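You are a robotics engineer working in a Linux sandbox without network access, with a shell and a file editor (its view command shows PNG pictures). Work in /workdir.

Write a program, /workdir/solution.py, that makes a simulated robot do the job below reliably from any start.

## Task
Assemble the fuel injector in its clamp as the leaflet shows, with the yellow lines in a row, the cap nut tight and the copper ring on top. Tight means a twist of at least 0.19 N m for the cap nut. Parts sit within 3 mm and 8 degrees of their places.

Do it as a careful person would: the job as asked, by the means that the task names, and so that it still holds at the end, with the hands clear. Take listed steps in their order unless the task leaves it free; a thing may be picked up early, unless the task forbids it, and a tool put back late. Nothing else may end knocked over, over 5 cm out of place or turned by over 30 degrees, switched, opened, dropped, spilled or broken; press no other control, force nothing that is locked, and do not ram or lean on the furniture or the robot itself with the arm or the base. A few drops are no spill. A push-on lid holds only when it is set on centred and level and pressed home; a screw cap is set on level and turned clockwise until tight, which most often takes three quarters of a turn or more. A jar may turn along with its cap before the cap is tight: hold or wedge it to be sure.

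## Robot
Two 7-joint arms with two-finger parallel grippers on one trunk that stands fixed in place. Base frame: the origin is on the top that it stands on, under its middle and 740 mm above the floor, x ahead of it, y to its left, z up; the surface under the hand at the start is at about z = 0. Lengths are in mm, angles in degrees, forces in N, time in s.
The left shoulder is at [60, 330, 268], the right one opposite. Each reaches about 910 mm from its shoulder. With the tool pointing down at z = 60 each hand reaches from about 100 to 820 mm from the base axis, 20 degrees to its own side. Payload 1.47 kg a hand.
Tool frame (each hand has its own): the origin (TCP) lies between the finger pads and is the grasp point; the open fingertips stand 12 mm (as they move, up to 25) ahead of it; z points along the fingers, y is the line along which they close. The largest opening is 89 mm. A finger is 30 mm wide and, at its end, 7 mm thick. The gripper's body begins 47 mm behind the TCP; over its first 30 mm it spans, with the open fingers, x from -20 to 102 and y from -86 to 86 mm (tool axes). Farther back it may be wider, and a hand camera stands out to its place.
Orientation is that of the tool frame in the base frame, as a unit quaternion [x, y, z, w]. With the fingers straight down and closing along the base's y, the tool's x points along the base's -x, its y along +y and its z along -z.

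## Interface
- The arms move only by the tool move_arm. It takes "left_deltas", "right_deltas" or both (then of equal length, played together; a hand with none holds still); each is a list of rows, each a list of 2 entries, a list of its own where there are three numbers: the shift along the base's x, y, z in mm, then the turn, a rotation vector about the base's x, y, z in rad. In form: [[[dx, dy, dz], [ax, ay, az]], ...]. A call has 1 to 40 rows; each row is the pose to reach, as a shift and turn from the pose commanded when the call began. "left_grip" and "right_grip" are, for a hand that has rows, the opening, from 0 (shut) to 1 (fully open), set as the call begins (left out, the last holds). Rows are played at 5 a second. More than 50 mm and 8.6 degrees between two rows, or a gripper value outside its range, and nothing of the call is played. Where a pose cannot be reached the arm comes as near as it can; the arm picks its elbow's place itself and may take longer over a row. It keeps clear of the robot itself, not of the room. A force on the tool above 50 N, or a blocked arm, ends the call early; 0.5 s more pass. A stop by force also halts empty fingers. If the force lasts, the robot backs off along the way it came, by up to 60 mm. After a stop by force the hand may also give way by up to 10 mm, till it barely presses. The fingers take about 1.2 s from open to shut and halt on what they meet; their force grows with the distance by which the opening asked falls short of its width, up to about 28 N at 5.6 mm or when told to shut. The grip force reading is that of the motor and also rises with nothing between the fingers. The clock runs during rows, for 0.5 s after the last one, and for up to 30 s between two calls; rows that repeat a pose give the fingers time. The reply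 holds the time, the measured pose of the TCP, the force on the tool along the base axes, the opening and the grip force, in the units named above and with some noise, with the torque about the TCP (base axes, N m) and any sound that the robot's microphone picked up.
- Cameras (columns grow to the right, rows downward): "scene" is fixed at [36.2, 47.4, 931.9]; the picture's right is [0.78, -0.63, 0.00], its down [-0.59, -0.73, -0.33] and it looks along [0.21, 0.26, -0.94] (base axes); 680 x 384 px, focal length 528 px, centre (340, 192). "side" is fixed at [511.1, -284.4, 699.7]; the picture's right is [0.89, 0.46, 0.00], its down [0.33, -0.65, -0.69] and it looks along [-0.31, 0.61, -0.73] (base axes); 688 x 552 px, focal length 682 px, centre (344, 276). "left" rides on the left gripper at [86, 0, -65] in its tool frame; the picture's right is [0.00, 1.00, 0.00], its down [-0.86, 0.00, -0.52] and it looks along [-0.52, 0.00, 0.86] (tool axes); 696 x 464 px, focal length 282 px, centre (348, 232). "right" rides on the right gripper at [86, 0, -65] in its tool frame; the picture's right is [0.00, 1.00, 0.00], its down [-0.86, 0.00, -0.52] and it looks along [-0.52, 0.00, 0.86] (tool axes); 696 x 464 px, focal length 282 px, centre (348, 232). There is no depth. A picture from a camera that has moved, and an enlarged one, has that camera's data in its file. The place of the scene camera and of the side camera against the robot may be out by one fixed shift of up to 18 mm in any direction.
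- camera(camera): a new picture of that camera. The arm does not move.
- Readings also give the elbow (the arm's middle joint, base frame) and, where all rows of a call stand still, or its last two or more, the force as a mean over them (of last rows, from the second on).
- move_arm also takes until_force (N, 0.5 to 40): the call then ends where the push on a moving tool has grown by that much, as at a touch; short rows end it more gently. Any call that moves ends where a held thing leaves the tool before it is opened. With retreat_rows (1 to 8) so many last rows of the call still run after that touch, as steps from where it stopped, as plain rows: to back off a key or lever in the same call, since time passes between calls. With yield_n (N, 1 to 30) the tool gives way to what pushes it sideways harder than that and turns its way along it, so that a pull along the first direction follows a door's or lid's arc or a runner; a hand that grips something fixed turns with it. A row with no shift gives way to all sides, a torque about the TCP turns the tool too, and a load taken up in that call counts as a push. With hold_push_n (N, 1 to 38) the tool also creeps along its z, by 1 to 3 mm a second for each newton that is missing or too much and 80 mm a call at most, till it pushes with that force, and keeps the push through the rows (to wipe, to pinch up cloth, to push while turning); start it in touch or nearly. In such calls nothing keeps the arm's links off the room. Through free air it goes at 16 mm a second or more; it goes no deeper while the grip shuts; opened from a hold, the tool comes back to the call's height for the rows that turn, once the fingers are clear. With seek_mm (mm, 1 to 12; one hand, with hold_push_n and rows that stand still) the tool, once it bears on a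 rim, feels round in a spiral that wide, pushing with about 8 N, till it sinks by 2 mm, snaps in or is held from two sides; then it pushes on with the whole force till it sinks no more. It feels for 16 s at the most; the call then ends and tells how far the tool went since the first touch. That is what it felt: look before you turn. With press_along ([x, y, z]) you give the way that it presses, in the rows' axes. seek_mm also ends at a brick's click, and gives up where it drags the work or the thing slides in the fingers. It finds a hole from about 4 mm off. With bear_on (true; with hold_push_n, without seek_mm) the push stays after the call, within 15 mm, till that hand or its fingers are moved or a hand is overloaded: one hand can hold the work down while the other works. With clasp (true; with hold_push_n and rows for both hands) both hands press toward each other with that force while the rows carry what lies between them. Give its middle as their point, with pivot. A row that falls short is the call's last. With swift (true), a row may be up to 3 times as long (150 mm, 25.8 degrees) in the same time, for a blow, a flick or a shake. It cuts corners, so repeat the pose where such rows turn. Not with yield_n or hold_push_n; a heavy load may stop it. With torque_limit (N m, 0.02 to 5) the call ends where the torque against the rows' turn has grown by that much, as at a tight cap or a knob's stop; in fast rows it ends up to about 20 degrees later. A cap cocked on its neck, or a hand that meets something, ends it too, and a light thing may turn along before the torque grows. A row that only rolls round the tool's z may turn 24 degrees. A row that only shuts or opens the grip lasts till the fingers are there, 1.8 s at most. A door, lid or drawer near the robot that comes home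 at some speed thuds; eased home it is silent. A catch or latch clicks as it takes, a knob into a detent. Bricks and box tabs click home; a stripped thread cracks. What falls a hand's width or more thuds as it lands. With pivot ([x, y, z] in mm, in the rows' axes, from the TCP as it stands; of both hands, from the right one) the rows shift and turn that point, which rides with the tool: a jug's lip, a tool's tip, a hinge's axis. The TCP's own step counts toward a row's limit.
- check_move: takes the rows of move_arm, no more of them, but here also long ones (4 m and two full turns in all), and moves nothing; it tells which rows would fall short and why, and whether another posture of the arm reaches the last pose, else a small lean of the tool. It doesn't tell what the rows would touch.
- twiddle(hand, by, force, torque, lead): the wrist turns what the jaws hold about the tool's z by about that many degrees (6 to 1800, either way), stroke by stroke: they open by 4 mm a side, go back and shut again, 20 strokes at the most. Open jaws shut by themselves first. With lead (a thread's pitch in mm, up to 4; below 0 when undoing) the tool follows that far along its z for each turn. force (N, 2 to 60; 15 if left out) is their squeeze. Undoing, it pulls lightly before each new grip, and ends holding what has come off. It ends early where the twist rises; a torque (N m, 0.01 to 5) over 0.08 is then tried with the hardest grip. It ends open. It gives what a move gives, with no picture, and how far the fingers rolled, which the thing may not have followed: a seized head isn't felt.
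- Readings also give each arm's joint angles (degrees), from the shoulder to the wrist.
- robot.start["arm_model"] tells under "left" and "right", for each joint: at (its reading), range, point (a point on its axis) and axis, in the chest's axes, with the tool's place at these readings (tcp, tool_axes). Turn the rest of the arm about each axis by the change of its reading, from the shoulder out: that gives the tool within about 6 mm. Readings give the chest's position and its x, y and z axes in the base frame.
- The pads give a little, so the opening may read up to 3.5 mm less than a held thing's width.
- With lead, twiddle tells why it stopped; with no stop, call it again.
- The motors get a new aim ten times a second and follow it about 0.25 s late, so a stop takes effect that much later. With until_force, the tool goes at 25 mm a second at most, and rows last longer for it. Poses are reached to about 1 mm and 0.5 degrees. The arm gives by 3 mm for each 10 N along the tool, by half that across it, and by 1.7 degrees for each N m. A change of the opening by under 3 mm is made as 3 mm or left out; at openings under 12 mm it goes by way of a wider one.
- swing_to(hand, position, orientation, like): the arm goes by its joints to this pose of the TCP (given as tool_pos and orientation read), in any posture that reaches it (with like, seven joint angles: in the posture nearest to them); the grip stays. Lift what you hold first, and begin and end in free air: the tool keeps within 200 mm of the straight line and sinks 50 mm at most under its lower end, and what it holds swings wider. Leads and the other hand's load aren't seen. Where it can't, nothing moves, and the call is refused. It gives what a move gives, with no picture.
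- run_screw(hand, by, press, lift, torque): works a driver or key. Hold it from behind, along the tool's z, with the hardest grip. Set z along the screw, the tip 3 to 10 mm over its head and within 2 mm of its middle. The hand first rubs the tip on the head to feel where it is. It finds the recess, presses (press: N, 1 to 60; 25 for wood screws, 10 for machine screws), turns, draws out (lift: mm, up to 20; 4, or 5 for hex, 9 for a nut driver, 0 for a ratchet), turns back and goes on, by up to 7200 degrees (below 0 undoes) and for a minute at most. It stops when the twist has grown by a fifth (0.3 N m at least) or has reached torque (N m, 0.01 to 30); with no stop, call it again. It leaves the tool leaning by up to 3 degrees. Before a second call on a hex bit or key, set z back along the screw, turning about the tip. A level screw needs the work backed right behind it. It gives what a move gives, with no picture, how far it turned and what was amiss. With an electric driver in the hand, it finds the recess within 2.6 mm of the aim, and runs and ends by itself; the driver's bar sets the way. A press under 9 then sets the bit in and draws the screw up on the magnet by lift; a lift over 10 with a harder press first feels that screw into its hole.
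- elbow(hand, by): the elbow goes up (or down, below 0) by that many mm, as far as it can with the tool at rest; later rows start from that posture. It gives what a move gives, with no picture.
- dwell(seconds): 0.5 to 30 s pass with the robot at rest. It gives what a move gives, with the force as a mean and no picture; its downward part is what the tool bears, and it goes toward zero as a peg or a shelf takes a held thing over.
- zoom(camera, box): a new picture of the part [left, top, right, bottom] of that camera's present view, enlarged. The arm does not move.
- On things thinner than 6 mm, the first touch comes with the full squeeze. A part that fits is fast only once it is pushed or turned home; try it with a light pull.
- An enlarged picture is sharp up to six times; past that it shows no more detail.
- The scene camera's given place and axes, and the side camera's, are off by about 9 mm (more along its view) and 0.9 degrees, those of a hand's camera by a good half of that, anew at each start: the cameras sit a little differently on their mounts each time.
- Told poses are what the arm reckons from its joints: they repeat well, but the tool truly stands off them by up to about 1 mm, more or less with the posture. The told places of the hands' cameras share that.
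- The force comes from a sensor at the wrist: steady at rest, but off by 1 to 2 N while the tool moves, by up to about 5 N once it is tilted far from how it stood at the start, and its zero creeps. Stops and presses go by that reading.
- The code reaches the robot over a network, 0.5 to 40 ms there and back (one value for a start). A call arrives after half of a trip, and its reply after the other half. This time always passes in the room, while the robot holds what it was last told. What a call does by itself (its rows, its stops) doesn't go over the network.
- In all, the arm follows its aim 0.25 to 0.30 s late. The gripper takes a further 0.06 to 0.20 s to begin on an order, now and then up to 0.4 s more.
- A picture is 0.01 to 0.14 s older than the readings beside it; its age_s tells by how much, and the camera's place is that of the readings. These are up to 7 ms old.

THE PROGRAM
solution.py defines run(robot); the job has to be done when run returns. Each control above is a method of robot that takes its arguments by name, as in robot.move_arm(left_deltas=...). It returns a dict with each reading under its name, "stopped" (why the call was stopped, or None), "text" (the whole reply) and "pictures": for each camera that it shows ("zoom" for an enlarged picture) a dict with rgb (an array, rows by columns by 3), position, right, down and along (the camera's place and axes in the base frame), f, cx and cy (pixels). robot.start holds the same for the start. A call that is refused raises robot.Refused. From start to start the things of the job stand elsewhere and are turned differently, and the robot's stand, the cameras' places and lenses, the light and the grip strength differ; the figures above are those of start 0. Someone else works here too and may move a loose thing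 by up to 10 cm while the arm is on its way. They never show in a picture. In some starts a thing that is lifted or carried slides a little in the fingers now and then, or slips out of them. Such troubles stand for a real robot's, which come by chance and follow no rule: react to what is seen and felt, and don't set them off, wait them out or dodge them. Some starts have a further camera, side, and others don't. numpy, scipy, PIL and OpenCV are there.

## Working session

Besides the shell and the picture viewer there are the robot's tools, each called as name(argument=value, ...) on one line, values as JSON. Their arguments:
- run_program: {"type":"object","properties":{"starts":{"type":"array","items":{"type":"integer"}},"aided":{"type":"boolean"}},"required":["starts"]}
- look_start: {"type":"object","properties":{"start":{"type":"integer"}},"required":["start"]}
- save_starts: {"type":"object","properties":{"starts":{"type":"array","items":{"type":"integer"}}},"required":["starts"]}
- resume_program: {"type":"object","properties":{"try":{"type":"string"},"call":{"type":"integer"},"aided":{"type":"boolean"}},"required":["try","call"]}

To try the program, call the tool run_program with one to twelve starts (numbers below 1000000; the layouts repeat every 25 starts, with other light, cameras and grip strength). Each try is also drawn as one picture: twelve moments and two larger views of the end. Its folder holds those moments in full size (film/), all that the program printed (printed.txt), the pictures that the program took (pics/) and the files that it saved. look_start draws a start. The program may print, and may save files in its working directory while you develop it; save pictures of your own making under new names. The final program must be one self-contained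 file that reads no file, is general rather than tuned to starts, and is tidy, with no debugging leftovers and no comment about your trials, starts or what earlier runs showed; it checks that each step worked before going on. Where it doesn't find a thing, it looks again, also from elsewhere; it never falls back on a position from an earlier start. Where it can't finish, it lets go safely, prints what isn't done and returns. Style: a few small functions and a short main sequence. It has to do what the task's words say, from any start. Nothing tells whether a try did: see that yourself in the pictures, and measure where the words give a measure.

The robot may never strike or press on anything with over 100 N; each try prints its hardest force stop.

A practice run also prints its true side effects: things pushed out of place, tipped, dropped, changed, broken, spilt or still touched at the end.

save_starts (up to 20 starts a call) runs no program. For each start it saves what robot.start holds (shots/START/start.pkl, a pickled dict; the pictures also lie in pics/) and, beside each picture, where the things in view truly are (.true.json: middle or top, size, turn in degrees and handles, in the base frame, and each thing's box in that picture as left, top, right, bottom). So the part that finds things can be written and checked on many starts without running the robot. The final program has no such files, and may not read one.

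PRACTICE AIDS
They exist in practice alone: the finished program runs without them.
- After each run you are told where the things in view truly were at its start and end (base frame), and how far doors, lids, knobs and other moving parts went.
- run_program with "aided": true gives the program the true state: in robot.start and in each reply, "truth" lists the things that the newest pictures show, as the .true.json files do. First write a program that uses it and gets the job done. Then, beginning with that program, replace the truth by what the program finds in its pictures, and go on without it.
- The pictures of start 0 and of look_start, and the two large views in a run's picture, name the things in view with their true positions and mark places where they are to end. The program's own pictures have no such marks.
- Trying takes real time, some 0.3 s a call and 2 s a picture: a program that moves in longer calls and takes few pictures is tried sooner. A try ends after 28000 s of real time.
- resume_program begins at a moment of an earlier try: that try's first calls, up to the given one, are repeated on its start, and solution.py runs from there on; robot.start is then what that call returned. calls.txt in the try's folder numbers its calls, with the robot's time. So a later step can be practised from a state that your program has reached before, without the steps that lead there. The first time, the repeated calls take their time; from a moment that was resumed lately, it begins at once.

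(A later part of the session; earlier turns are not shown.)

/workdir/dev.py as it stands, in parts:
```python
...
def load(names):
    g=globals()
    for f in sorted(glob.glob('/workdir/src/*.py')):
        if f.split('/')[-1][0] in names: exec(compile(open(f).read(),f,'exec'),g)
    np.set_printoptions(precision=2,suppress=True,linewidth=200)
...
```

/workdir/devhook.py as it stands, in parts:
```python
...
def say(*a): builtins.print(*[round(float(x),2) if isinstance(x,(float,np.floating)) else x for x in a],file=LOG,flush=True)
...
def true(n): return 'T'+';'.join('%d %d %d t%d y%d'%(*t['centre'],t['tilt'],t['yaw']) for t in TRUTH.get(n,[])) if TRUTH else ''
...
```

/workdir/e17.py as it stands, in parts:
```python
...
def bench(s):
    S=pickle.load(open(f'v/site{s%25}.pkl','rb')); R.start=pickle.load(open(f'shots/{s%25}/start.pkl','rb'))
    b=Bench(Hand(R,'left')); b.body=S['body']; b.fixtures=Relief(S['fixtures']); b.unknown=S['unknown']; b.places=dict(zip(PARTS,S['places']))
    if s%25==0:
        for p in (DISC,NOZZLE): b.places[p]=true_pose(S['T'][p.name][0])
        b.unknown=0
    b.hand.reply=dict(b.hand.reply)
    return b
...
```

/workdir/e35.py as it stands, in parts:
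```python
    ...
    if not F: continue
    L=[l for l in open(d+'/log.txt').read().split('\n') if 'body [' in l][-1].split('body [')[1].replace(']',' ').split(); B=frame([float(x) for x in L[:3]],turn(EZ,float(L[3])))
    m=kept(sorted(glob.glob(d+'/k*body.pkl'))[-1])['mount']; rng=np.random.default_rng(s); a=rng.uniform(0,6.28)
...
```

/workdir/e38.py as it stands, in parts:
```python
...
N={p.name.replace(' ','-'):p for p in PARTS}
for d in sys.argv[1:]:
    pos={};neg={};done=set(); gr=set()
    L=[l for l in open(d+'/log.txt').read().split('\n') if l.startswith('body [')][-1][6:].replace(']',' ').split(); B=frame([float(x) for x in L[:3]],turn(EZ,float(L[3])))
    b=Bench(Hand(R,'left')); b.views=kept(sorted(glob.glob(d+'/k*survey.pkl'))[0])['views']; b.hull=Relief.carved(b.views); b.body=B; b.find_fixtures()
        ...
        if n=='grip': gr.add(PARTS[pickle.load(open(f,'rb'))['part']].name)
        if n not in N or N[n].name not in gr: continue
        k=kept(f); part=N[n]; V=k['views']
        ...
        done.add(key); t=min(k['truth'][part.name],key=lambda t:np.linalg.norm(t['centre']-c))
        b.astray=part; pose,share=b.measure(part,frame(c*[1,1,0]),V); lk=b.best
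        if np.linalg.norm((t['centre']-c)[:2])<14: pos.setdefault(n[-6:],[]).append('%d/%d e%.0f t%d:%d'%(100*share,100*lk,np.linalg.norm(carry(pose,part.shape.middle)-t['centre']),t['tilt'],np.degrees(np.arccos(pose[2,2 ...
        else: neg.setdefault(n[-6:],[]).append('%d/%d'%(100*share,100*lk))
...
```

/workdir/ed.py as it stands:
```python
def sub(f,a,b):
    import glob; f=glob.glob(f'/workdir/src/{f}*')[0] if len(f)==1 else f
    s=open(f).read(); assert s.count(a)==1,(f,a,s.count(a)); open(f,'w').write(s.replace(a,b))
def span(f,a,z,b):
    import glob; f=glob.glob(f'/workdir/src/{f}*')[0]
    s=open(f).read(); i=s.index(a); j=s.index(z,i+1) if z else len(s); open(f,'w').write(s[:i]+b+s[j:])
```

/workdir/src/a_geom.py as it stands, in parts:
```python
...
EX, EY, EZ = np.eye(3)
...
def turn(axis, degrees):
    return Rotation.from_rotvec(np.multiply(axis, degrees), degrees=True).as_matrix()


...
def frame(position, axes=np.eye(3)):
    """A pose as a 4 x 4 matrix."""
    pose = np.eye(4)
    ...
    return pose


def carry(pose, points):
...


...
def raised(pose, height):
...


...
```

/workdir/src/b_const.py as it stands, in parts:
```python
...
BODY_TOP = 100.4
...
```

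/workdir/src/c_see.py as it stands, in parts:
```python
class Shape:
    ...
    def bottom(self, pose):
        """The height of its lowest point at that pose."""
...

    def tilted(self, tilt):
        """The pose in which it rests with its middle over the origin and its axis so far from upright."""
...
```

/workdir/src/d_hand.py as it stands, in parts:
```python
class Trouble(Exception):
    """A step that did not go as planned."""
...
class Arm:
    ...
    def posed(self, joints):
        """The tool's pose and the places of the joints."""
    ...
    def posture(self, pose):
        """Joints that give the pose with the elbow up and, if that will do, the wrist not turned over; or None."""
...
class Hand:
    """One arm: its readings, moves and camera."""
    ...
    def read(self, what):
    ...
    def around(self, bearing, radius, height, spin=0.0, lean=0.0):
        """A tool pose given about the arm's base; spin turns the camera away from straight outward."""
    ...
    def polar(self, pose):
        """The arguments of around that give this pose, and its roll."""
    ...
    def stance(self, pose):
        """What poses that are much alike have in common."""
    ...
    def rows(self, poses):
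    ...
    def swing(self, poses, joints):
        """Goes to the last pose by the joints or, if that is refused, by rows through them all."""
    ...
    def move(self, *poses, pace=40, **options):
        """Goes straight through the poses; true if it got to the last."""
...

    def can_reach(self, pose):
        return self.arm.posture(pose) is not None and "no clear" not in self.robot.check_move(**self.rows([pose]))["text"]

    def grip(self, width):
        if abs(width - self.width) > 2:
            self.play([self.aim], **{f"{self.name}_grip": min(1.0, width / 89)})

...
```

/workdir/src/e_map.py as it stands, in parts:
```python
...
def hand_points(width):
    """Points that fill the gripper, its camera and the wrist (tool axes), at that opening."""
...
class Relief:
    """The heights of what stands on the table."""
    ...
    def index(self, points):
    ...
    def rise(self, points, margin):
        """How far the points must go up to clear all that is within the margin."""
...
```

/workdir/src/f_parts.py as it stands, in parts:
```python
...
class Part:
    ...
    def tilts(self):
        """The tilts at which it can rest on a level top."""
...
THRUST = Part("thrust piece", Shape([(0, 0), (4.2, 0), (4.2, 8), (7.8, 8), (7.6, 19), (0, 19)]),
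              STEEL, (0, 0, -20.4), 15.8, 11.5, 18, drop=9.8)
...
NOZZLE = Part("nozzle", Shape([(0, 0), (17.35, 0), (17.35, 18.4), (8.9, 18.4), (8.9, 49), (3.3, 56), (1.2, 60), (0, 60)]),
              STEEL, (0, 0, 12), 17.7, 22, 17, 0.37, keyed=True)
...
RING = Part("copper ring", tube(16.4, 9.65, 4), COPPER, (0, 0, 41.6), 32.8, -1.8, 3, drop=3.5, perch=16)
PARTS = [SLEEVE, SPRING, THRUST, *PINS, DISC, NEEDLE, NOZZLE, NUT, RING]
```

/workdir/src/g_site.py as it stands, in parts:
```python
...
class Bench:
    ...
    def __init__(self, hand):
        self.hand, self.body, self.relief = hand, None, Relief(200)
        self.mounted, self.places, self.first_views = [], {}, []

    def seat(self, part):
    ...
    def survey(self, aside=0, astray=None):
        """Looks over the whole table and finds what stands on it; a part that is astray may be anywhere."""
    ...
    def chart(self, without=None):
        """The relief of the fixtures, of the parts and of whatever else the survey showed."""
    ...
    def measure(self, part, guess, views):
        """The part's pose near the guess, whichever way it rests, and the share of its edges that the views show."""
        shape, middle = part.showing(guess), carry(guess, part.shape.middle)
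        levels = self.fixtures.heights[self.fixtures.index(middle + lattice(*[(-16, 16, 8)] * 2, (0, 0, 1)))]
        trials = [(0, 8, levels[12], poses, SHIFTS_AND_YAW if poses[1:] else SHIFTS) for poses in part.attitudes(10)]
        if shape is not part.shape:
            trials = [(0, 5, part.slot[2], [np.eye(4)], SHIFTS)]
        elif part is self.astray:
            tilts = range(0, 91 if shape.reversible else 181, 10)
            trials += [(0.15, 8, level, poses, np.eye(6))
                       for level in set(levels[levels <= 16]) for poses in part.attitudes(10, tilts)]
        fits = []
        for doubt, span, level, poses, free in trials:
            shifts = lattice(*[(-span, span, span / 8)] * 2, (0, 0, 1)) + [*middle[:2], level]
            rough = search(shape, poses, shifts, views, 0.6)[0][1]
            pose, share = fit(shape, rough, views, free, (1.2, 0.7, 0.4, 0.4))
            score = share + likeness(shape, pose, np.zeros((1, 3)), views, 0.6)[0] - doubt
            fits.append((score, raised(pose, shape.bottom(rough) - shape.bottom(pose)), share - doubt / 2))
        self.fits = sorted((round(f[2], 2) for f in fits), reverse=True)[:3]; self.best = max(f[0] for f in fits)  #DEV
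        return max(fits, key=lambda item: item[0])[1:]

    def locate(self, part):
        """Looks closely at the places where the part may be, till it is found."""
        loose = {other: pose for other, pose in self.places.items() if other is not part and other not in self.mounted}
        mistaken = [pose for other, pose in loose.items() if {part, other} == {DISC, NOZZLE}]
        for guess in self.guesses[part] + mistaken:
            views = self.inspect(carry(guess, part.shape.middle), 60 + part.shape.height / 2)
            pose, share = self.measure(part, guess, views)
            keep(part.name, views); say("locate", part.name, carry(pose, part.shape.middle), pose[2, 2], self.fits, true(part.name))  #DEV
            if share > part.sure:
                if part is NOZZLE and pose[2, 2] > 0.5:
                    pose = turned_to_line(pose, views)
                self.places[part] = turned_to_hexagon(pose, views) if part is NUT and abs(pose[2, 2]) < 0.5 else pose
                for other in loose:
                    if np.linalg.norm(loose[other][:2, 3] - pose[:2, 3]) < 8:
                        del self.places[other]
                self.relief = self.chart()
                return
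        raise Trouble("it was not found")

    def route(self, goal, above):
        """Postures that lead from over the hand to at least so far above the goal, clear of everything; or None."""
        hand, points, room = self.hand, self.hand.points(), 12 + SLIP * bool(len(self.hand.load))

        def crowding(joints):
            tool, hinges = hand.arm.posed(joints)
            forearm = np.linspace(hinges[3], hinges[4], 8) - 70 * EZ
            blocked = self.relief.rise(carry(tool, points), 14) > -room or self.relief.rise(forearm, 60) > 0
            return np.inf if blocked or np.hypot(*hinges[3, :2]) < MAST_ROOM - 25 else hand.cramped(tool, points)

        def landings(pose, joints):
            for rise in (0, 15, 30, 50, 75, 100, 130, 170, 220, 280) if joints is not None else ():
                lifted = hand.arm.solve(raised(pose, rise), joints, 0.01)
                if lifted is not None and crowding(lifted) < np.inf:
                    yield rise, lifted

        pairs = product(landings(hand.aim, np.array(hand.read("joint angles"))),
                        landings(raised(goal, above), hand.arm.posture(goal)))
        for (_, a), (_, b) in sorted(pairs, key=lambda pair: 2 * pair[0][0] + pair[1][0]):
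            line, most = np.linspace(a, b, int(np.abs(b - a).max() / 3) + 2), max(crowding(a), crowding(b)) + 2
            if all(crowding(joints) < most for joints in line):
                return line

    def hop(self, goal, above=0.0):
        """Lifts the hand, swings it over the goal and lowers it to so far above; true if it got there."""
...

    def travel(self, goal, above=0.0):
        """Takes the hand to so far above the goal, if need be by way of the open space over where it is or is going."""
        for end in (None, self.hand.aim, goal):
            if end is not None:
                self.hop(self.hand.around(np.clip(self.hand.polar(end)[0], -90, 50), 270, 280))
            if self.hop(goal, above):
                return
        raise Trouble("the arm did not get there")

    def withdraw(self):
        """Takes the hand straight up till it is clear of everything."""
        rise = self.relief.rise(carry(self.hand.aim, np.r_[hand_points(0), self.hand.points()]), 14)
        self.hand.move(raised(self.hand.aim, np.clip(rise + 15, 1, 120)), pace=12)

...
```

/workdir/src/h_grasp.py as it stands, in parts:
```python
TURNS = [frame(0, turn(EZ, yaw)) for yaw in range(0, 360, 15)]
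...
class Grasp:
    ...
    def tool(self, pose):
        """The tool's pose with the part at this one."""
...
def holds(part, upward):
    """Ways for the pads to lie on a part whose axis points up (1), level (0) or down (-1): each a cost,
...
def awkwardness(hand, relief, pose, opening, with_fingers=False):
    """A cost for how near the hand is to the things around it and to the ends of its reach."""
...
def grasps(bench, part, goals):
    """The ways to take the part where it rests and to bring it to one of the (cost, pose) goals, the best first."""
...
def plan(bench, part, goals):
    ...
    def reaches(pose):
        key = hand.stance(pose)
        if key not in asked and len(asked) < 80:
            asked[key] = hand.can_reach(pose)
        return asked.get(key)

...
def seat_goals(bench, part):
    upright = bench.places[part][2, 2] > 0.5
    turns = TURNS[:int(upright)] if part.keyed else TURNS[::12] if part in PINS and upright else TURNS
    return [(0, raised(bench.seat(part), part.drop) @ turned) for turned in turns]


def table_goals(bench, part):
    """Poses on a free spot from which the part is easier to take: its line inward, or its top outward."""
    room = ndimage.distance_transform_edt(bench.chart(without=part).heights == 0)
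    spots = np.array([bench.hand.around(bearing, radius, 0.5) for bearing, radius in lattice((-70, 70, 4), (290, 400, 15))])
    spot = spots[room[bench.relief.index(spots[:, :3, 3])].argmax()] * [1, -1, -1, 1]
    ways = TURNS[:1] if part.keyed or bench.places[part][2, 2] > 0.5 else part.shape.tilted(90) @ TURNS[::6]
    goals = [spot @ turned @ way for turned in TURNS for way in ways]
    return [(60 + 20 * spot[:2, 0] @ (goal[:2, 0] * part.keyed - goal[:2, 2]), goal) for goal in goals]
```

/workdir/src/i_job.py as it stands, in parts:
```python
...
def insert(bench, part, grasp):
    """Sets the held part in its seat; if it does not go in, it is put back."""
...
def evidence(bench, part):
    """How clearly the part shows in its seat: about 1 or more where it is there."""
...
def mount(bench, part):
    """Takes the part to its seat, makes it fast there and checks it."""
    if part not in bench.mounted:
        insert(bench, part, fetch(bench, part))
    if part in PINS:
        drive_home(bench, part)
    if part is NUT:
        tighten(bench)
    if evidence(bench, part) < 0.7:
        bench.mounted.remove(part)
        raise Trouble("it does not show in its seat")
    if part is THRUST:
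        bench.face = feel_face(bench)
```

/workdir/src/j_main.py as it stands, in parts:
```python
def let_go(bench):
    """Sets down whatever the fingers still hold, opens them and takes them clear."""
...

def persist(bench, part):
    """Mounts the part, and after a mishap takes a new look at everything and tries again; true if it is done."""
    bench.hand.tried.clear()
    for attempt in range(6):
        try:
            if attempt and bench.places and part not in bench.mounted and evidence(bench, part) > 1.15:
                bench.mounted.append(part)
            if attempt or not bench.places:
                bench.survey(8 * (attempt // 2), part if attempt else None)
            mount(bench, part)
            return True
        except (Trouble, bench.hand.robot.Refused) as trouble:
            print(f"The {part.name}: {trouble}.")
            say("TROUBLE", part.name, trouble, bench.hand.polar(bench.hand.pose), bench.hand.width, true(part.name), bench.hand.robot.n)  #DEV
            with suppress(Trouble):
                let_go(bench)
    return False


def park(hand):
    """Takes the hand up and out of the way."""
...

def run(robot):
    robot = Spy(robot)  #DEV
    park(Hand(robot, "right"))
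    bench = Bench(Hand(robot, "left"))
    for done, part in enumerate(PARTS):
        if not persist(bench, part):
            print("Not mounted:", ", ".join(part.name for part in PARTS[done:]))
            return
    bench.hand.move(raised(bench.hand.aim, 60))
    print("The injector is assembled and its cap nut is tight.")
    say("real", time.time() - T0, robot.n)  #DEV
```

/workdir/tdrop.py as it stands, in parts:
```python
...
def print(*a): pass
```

```bash
cd /workdir; python - <<'E'
s=open('e38.py').read()
s=s.replace(" or N[n].name not in gr","").replace("b.astray=part; pose,share=b.measure(part,frame(c*[1,1,0]),V)","b.astray=None; pose,share=b.measure(part,frame(c*[1,1,0]+4*EZ*bool(part.slot)),V)")
s=s.replace("    pos={};neg={};done=set()","    done=set()").replace("for d in sys.argv[1:]:","pos={};neg={}\nfor d in sys.argv[1:]:")
s=s.replace("if l.startswith('body [')][-1][6:]","if 'body [' in l][-1].split('body [')[1]")
i=s.index("        if np.linalg.norm((t['centre']-c)[:2])<14")
s=s[:i]+"""        (pos if np.linalg.norm(carry(pose,part.shape.middle)-t['centre'])<3 else neg).setdefault(n[-6:],[]).append((int(100*lk),int(100*share)))
for n in pos: print(n,len(pos[n]),sorted(pos[n])[:4],'neg',sorted(neg.get(n,[]))[::-1][:4])
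"""
open('e39.py','w').write(s)
E
time ./par e39.py runs/026* runs/037* runs/036*
```

```text
r-ring 11 [153, 71, 157, 80, 161, 83, 168, 82] neg []
nozzle 11 [92, 59, 95, 54, 101, 65, 104, 60] neg []
-piece 11 [106, 64, 106, 67, 106, 67, 111, 69] neg []
ap-nut 13 [66, 32, 86, 42, 87, 43, 87, 46] neg []
p-disc 11 [120, 65, 128, 66, 150, 90, 152, 89] neg []
el-pin 17 [78, 46, 78, 48, 96, 61, 97, 57] neg []
needle 11 [59, 43, 60, 42, 72, 51, 86, 59] neg []
sleeve 11 [130, 72, 145, 83, 158, 83, 158, 87] neg []
spring 11 [81, 46, 114, 66, 122, 70, 134, 74] neg []
ap-nut 10 [76, 43, 79, 41, 82, 46, 88, 47] neg []
r-ring 10 [147, 68, 162, 88, 164, 85, 165, 86] neg [62, 26, 28, 17, 25, 17]
sleeve 12 [147, 74, 147, 76, 152, 76, 155, 86] neg []
spring 11 [83, 51, 129, 73, 132, 72, 135, 73] neg []
p-disc 11 [133, 76, 147, 87, 150, 90, 152, 93] neg []
nozzle 10 [97, 51, 108, 64, 111, 64, 112, 58] neg []
el-pin 14 [76, 42, 93, 50, 100, 64, 102, 59] neg []
needle 10 [87, 58, 89, 60, 90, 63, 92, 61] neg []
-piece 9 [90, 60, 107, 68, 112, 68, 114, 69] neg [55, 34]
real	3m51.009s
user	7m26.982s
sys	0m5.719s
```

```bash
cd /workdir && cat > /tmp/p9.py <<'E'
import sys; sys.path.insert(0,'/workdir')
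from ed import *
sub('g','''whichever way it rests, and the share of its edges that the views show."""''','''whichever way it rests, and how well the views bear it out."""''')
sub('g','trials = [(0, 5, part.slot[2]','trials = [(-0.15, 5, part.slot[2]')
sub('g','''            fits.append((score, raised(pose, shape.bottom(rough) - shape.bottom(pose)), share - doubt / 2))
        self.fits = sorted((round(f[2], 2) for f in fits), reverse=True)[:3]; self.best = max(f[0] for f in fits)  #DEV
        return max(fits, key=lambda item: item[0])[1:]''','''            fits.append((raised(pose, shape.bottom(rough) - shape.bottom(pose)), score))
        self.fits = sorted((round(f[1], 2) for f in fits), reverse=True)[:3]; self.best = max(f[1] for f in fits)  #DEV
        return max(fits, key=lambda item: item[1])''')
sub('g','pose, share = self.measure(part, guess, views)','pose, score = self.measure(part, guess, views)')
sub('g','if share > part.sure:','if score > 0.43 + part.sure / 2:')
E
python /tmp/p9.py; cat > e40.py <<'E'
from e17 import *
np.set_printoptions(precision=0)
for a in sys.argv[1:]:
    s,n,x,y,t,yaw,*z=a.split(':'); part=eval(n); b=bench(int(s)); h=b.hand
    for p in PARTS[:PARTS.index(part)]: b.places[p]=b.seat(p)
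    b.places[part]=frame([float(x),float(y),float(z[0]) if z else 0],turn(EZ,float(yaw)))@part.shape.tilted(float(t)); print('==',a)
    for k in range(3):
        seen={}; t0=time.time()
        for g in grasps(b,part,seat_goals(b,part)+table_goals(b,part)):
            E=g.pick,g.tool(g.goal)
            for e in E:
                if h.stance(e) not in seen: seen[h.stance(e)]=h.arm.posture(e) is not None
            if all(seen[h.stance(e)] for e in E): break
        else: print(' none',len(seen)); break
        print(' %d'%g.cost,h.polar(g.pick),h.polar(g.tool(g.goal)),len(seen),'t%d'%(time.time()-t0))
        if g.goal[2,3]>60: break
        b.places[part]=g.goal
E
./par e40.py 20:NOZZLE:297:2:105:-63 17:NOZZLE:144:294:105:166 2:THRUST:251:158:62:-160 7:RING:249:302:26:-120; ./lg 150 70 | grep -A4 "DROP nozzle \["
```

```text
== 17:NOZZLE:144:294:105:166
 none 0
== 7:RING:249:302:26:-120
 none 0
== 20:NOZZLE:297:2:105:-63
 none 0
== 2:THRUST:251:158:62:-160
 43 [-47. 247. 31. 67. 17. 0.] [-28. 311. 130. -3. -45. 0.] 2 t0
DROP nozzle [312. 263.8 186.1] T297 2 14 t106 y27
TROUBLE nozzle test drop [-14.7 260.6 186.1 6.7 0. -0.1] 22.3 T297 2 14 t106 y27 1278
 set 0.16 [-0.4 -0.1 1.5] [0. 0.] T297 2 14 t106 y27 1288
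locate nozzle [296.8 2.3 13.6] -0.27 [0.1 0.12 0.12 0.24 0.55] T297 2 14 t106 y27
TROUBLE nozzle the fingers cannot get at it [-54.3 404.1 129.1 44.8 0.3 0. ] 29.5 T297 2 14 t106 y27 1320
```

```bash
cd /workdir && cat > e41.py <<'E'
from e17 import *
np.set_printoptions(precision=1)
for s,part,P in ((20,NOZZLE,frame([297,2,0],turn(EZ,-63))@NOZZLE.shape.tilted(105)),(7,RING,frame([249,302,0],turn(EZ,-76))@RING.shape.tilted(26))):
    b=bench(s); h=b.hand; b.places[part]=P; rel=b.chart(without=part); H=sorted(holds(part,round(P[2,2])),key=lambda x:x[0]); print(len(H))
    picks=[(awkwardness(h,rel,P@T@hd,w+7,True),i,j) for i,(c,w,hd) in enumerate(H) for j,T in enumerate(TURNS) if (P@T@hd)[2,2]<-.55 and abs((P@T@hd)[2,1])<.55]
    picks.sort(); print(len(picks),picks[:2]); hd=H[picks[0][1]][2]; p=P@TURNS[picks[0][2]]@hd; print(h.polar(p),rel.rise(carry(p,hand_points(part.width+7)),2),rel.rise(carry(p,hand_points(part.width+7)),0))
    G=table_goals(b,part); print(G[0][1][:3,3],[(round(awkwardness(h,rel,g@hd,25)),round((g@hd)[2,2],1)) for c,g in G[::6]])
E
python e41.py | sed 's/np.float..//g'
```

```text
354
1542 [((1044.032760541434), 299, 0), ((1044.0330120699975), 313, 0)]
[-54.9 438.5  18.3  -8.1 -42.    0. ] 65.72372119330934 57.723721193309345
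[178.1  65.2   0.5] [(1401, (-0.5)), (1048, (-0.5)), (16, (-0.5)), (4, (-0.5))]
109
2424 [((20.589432550103357), 42, 12), ((20.60318617876663), 57, 12)]
[-11.5 195.5  31.6 115.5  53.    0. ] -0.9824801819176692 -4.607041001066396
[196.3  74.    0.5] [(27, (-0.9)), (4, (-0.9)), (16, (-0.9)), (4, (-0.9))]
```

```bash
cd /workdir && cat > /tmp/p10.py <<'E'
import sys; sys.path.insert(0,'/workdir')
from ed import *
span('d','    def can_reach(','    def grip(','''    def park(self, bearing):
        """Takes the hand up over everything and swings it into the open."""
        pose = self.around(bearing, 260, 350)
        self.move(raised(self.aim, 360 - self.aim[2, 3]))
        self.swing([pose], self.arm.posture(pose))

''')
sub('g','''    def route(self''','''    def forearm_is_clear(self, hinges):
        return self.relief.rise(np.linspace(hinges[3], hinges[4], 8), 60) <= -70

    def can_reach(self, pose):
        hand, joints = self.hand, self.hand.arm.posture(pose)
        return (joints is not None and self.forearm_is_clear(hand.arm.posed(joints)[1])
                and "no clear" not in hand.robot.check_move(**hand.rows([pose]))["text"])

    def route(self''')
sub('g','''            forearm = np.linspace(hinges[3], hinges[4], 8) - 70 * EZ
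            blocked = self.relief.rise(carry(tool, points), 14) > -room or self.relief.rise(forearm, 60) > 0
''','''            blocked = self.relief.rise(carry(tool, points), 14) > -room or not self.forearm_is_clear(hinges)
''')
span('g','    def travel(','    def withdraw(','''    def travel(self, goal, above=0.0):
        """Takes the hand to so far above the goal, if need be by way of the open space near where it is or is going."""
        hand = self.hand
        for bearing in (None, *(np.clip(hand.polar(end)[0], -65, 50) for end in (hand.aim, goal))):
            if bearing is not None and not self.hop(hand.around(bearing, 270, 280)):
                hand.park(bearing)
            if self.hop(goal, above):
                return
        raise Trouble("the arm did not get there")

''')
sub('h','hand.can_reach(pose)','bench.can_reach(pose)')
span('h','    ways = TURNS[:1] if',None,'''    ways = TURNS[:not part.slot and (part is not THRUST or bench.places[part][2, 2] > 0.5)]
    if bench.places[part][2, 2] < 0.5:
        ways += [part.shape.tilted(tilt) @ rolled for tilt in part.tilts()[1:2] for rolled in TURNS[::6]]
    goals = [spot @ turned @ way for turned in TURNS for way in ways]
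    return [(60 + 20 * spot[:2, 0] @ (goal[:2, 0] * part.keyed - goal[:2, 2]), goal) for goal in goals]
''')
sub('h','turns = TURNS[:int(upright)] if part.keyed','turns = TURNS[:int(bench.places[part][2, 2] > 0.99)] if part.keyed')
sub('h','TURNS[:not part.slot and (part is not THRUST or bench.places[part][2, 2] > 0.5)]','[] if part.slot or part is THRUST else TURNS[:1]')
sub('i','''        bench.mounted.remove(part)
''','')
span('j','def persist(','def run(','''def look_again(bench, part, attempt):
    """Finds out how things stand after a mishap with the part; every other time from other places."""
    if bench.places:
        least = 0.7 if part in bench.mounted else 1.15
        bench.mounted = PARTS[:PARTS.index(part) + int(evidence(bench, part) > least)]
    bench.survey(0 if attempt % 2 else 4 * attempt, part)


def persist(bench, part):
    """Mounts the part, trying anew after a mishap; true if it is done."""
    bench.hand.tried.clear()
    for attempt in range(7):
        try:
            if attempt:
                look_again(bench, part, attempt)
            elif not bench.places:
                bench.survey()
            mount(bench, part)
            return True
        except (Trouble, bench.hand.robot.Refused) as trouble:
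            print(f"The {part.name}: {trouble}.")
            say("TROUBLE", part.name, trouble, bench.hand.polar(bench.hand.pose), bench.hand.width, true(part.name), bench.hand.robot.n)  #DEV
            with suppress(Trouble):
                let_go(bench)
    return False


''')
sub('j','park(Hand(robot, "right"))','Hand(robot, "right").park(-16)')
sub('g','self.hand, self.body, self.relief = hand, None, Relief(200)','self.hand, self.body, self.face, self.relief = hand, None, BODY_TOP, Relief(200)')
E
python /tmp/p10.py; cat > mv.py <<'E'
import glob,pickle,sys,numpy as np
for s in sys.argv[1:]:
    d=sorted(glob.glob('/workdir/runs/*_start'+s))[-1]; last={}; pf=''
    for f in sorted(glob.glob(d+'/k*.pkl')):
        for n,t in pickle.load(open(f,'rb'))['truth'].items():
            if any(w in n for w in('peg','holder','leaflet','valve','disc','tray')) and n!='stop disc':
                c=np.array(t[0]['centre'])
                if n in last and np.abs(c-last[n]).max()>2.5: print(s,n,last[n],c,pf,f.split('/')[-1])
                if n not in last or np.abs(c-last[n]).max()>2.5: last[n]=c
        pf=f.split('/')[-1]
E
python mv.py 63 67 70 72 53 57 58 59 60 61 73;  ./par e40.py 20:NOZZLE:297:2:105:117 17:NOZZLE:144:294:105:166 17:NOZZLE:144:294:105:-14 2:THRUST:251:158:180:0
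```

```text
63 ring peg [172. 161.  11.] [205. 126.  11.] k095_held.pkl k096_set.pkl
67 ring peg [361. 128.  11.] [399.  44.  11.] k105_grip.pkl k106_set.pkl
70 parts holder [333. 544.  14.] [333. 550.  14.] k140_grip.pkl k141_set.pkl
72 injector leaflet [543. 307. 133.] [548. 309. 133.] k010_body.pkl k011_body.pkl
== 17:NOZZLE:144:294:105:166
 192 [-25. 98. 34. 15. -20. 14.] [ 63. 286. 35. 134. -21. 0.] 8 t1
 65 [ 60. 298. 31. -43. -15. -0.] [ 62. 302. 31. 0. -15. -0.] 2 t2
 64 [ 62. 302. 31. 0. -15. -0.] [ 62. 302. 31. 0. -15. -0.] 1 t1
== 2:THRUST:251:158:180:0
 184 [-44. 261. 31. -61. -27. -0.] [ 49. 275. 26. -48. 63. 0.] 2 t3
 34 [ 44. 302. 28. -43. 0. -0.] [-30. 297. 116. 58. 90. 0.] 2 t0
== 20:NOZZLE:297:2:105:117
 93 [-54. 390. 29. 171. -24. 0.] [-66. 305. 30. 0. -24. 0.] 2 t2
 64 [-66. 302. 31. 0. -15. 0.] [-66. 302. 31. 0. -15. 0.] 1 t2
 64 [-66. 302. 31. 0. -15. 0.] [-66. 302. 31. 0. -15. 0.] 1 t2
== 17:NOZZLE:144:294:105:-14
 81 [-22. 110. 31. 8. -33. 0.] [ 60. 307. 31. -28. -33. 0.] 2 t1
 64 [ 61. 300. 31. -29. -15. 0.] [ 62. 302. 31. 0. -15. -0.] 2 t2
 64 [ 62. 302. 31. 0. -15. -0.] [ 62. 302. 31. 0. -15. -0.] 1 t1
```

```bash
cd /workdir && wc -l src/* && cat mk build.py
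```

```text
   56 src/a_geom.py
   13 src/b_const.py
  245 src/c_see.py
  193 src/d_hand.py
   75 src/e_map.py
   81 src/f_parts.py
  284 src/g_site.py
  120 src/h_grasp.py
  221 src/i_job.py
   48 src/j_main.py
 1336 total
#!/bin/bash
cd /workdir; for f in src/*.py devhook.py $1; do cat $f; echo; echo; done > solution.py; python -c "import solution"; rm -f log.txt
import glob
parts=[''.join(l for l in open(f) if '#DEV' not in l).strip('\n') for f in sorted(glob.glob('/workdir/src/*.py'))]
s='\n\n\n'.join(parts)+'\n'
open('/workdir/solution.py','w').write(s)
print(len(s.splitlines()),'lines; longest',max(map(len,s.splitlines())))
```

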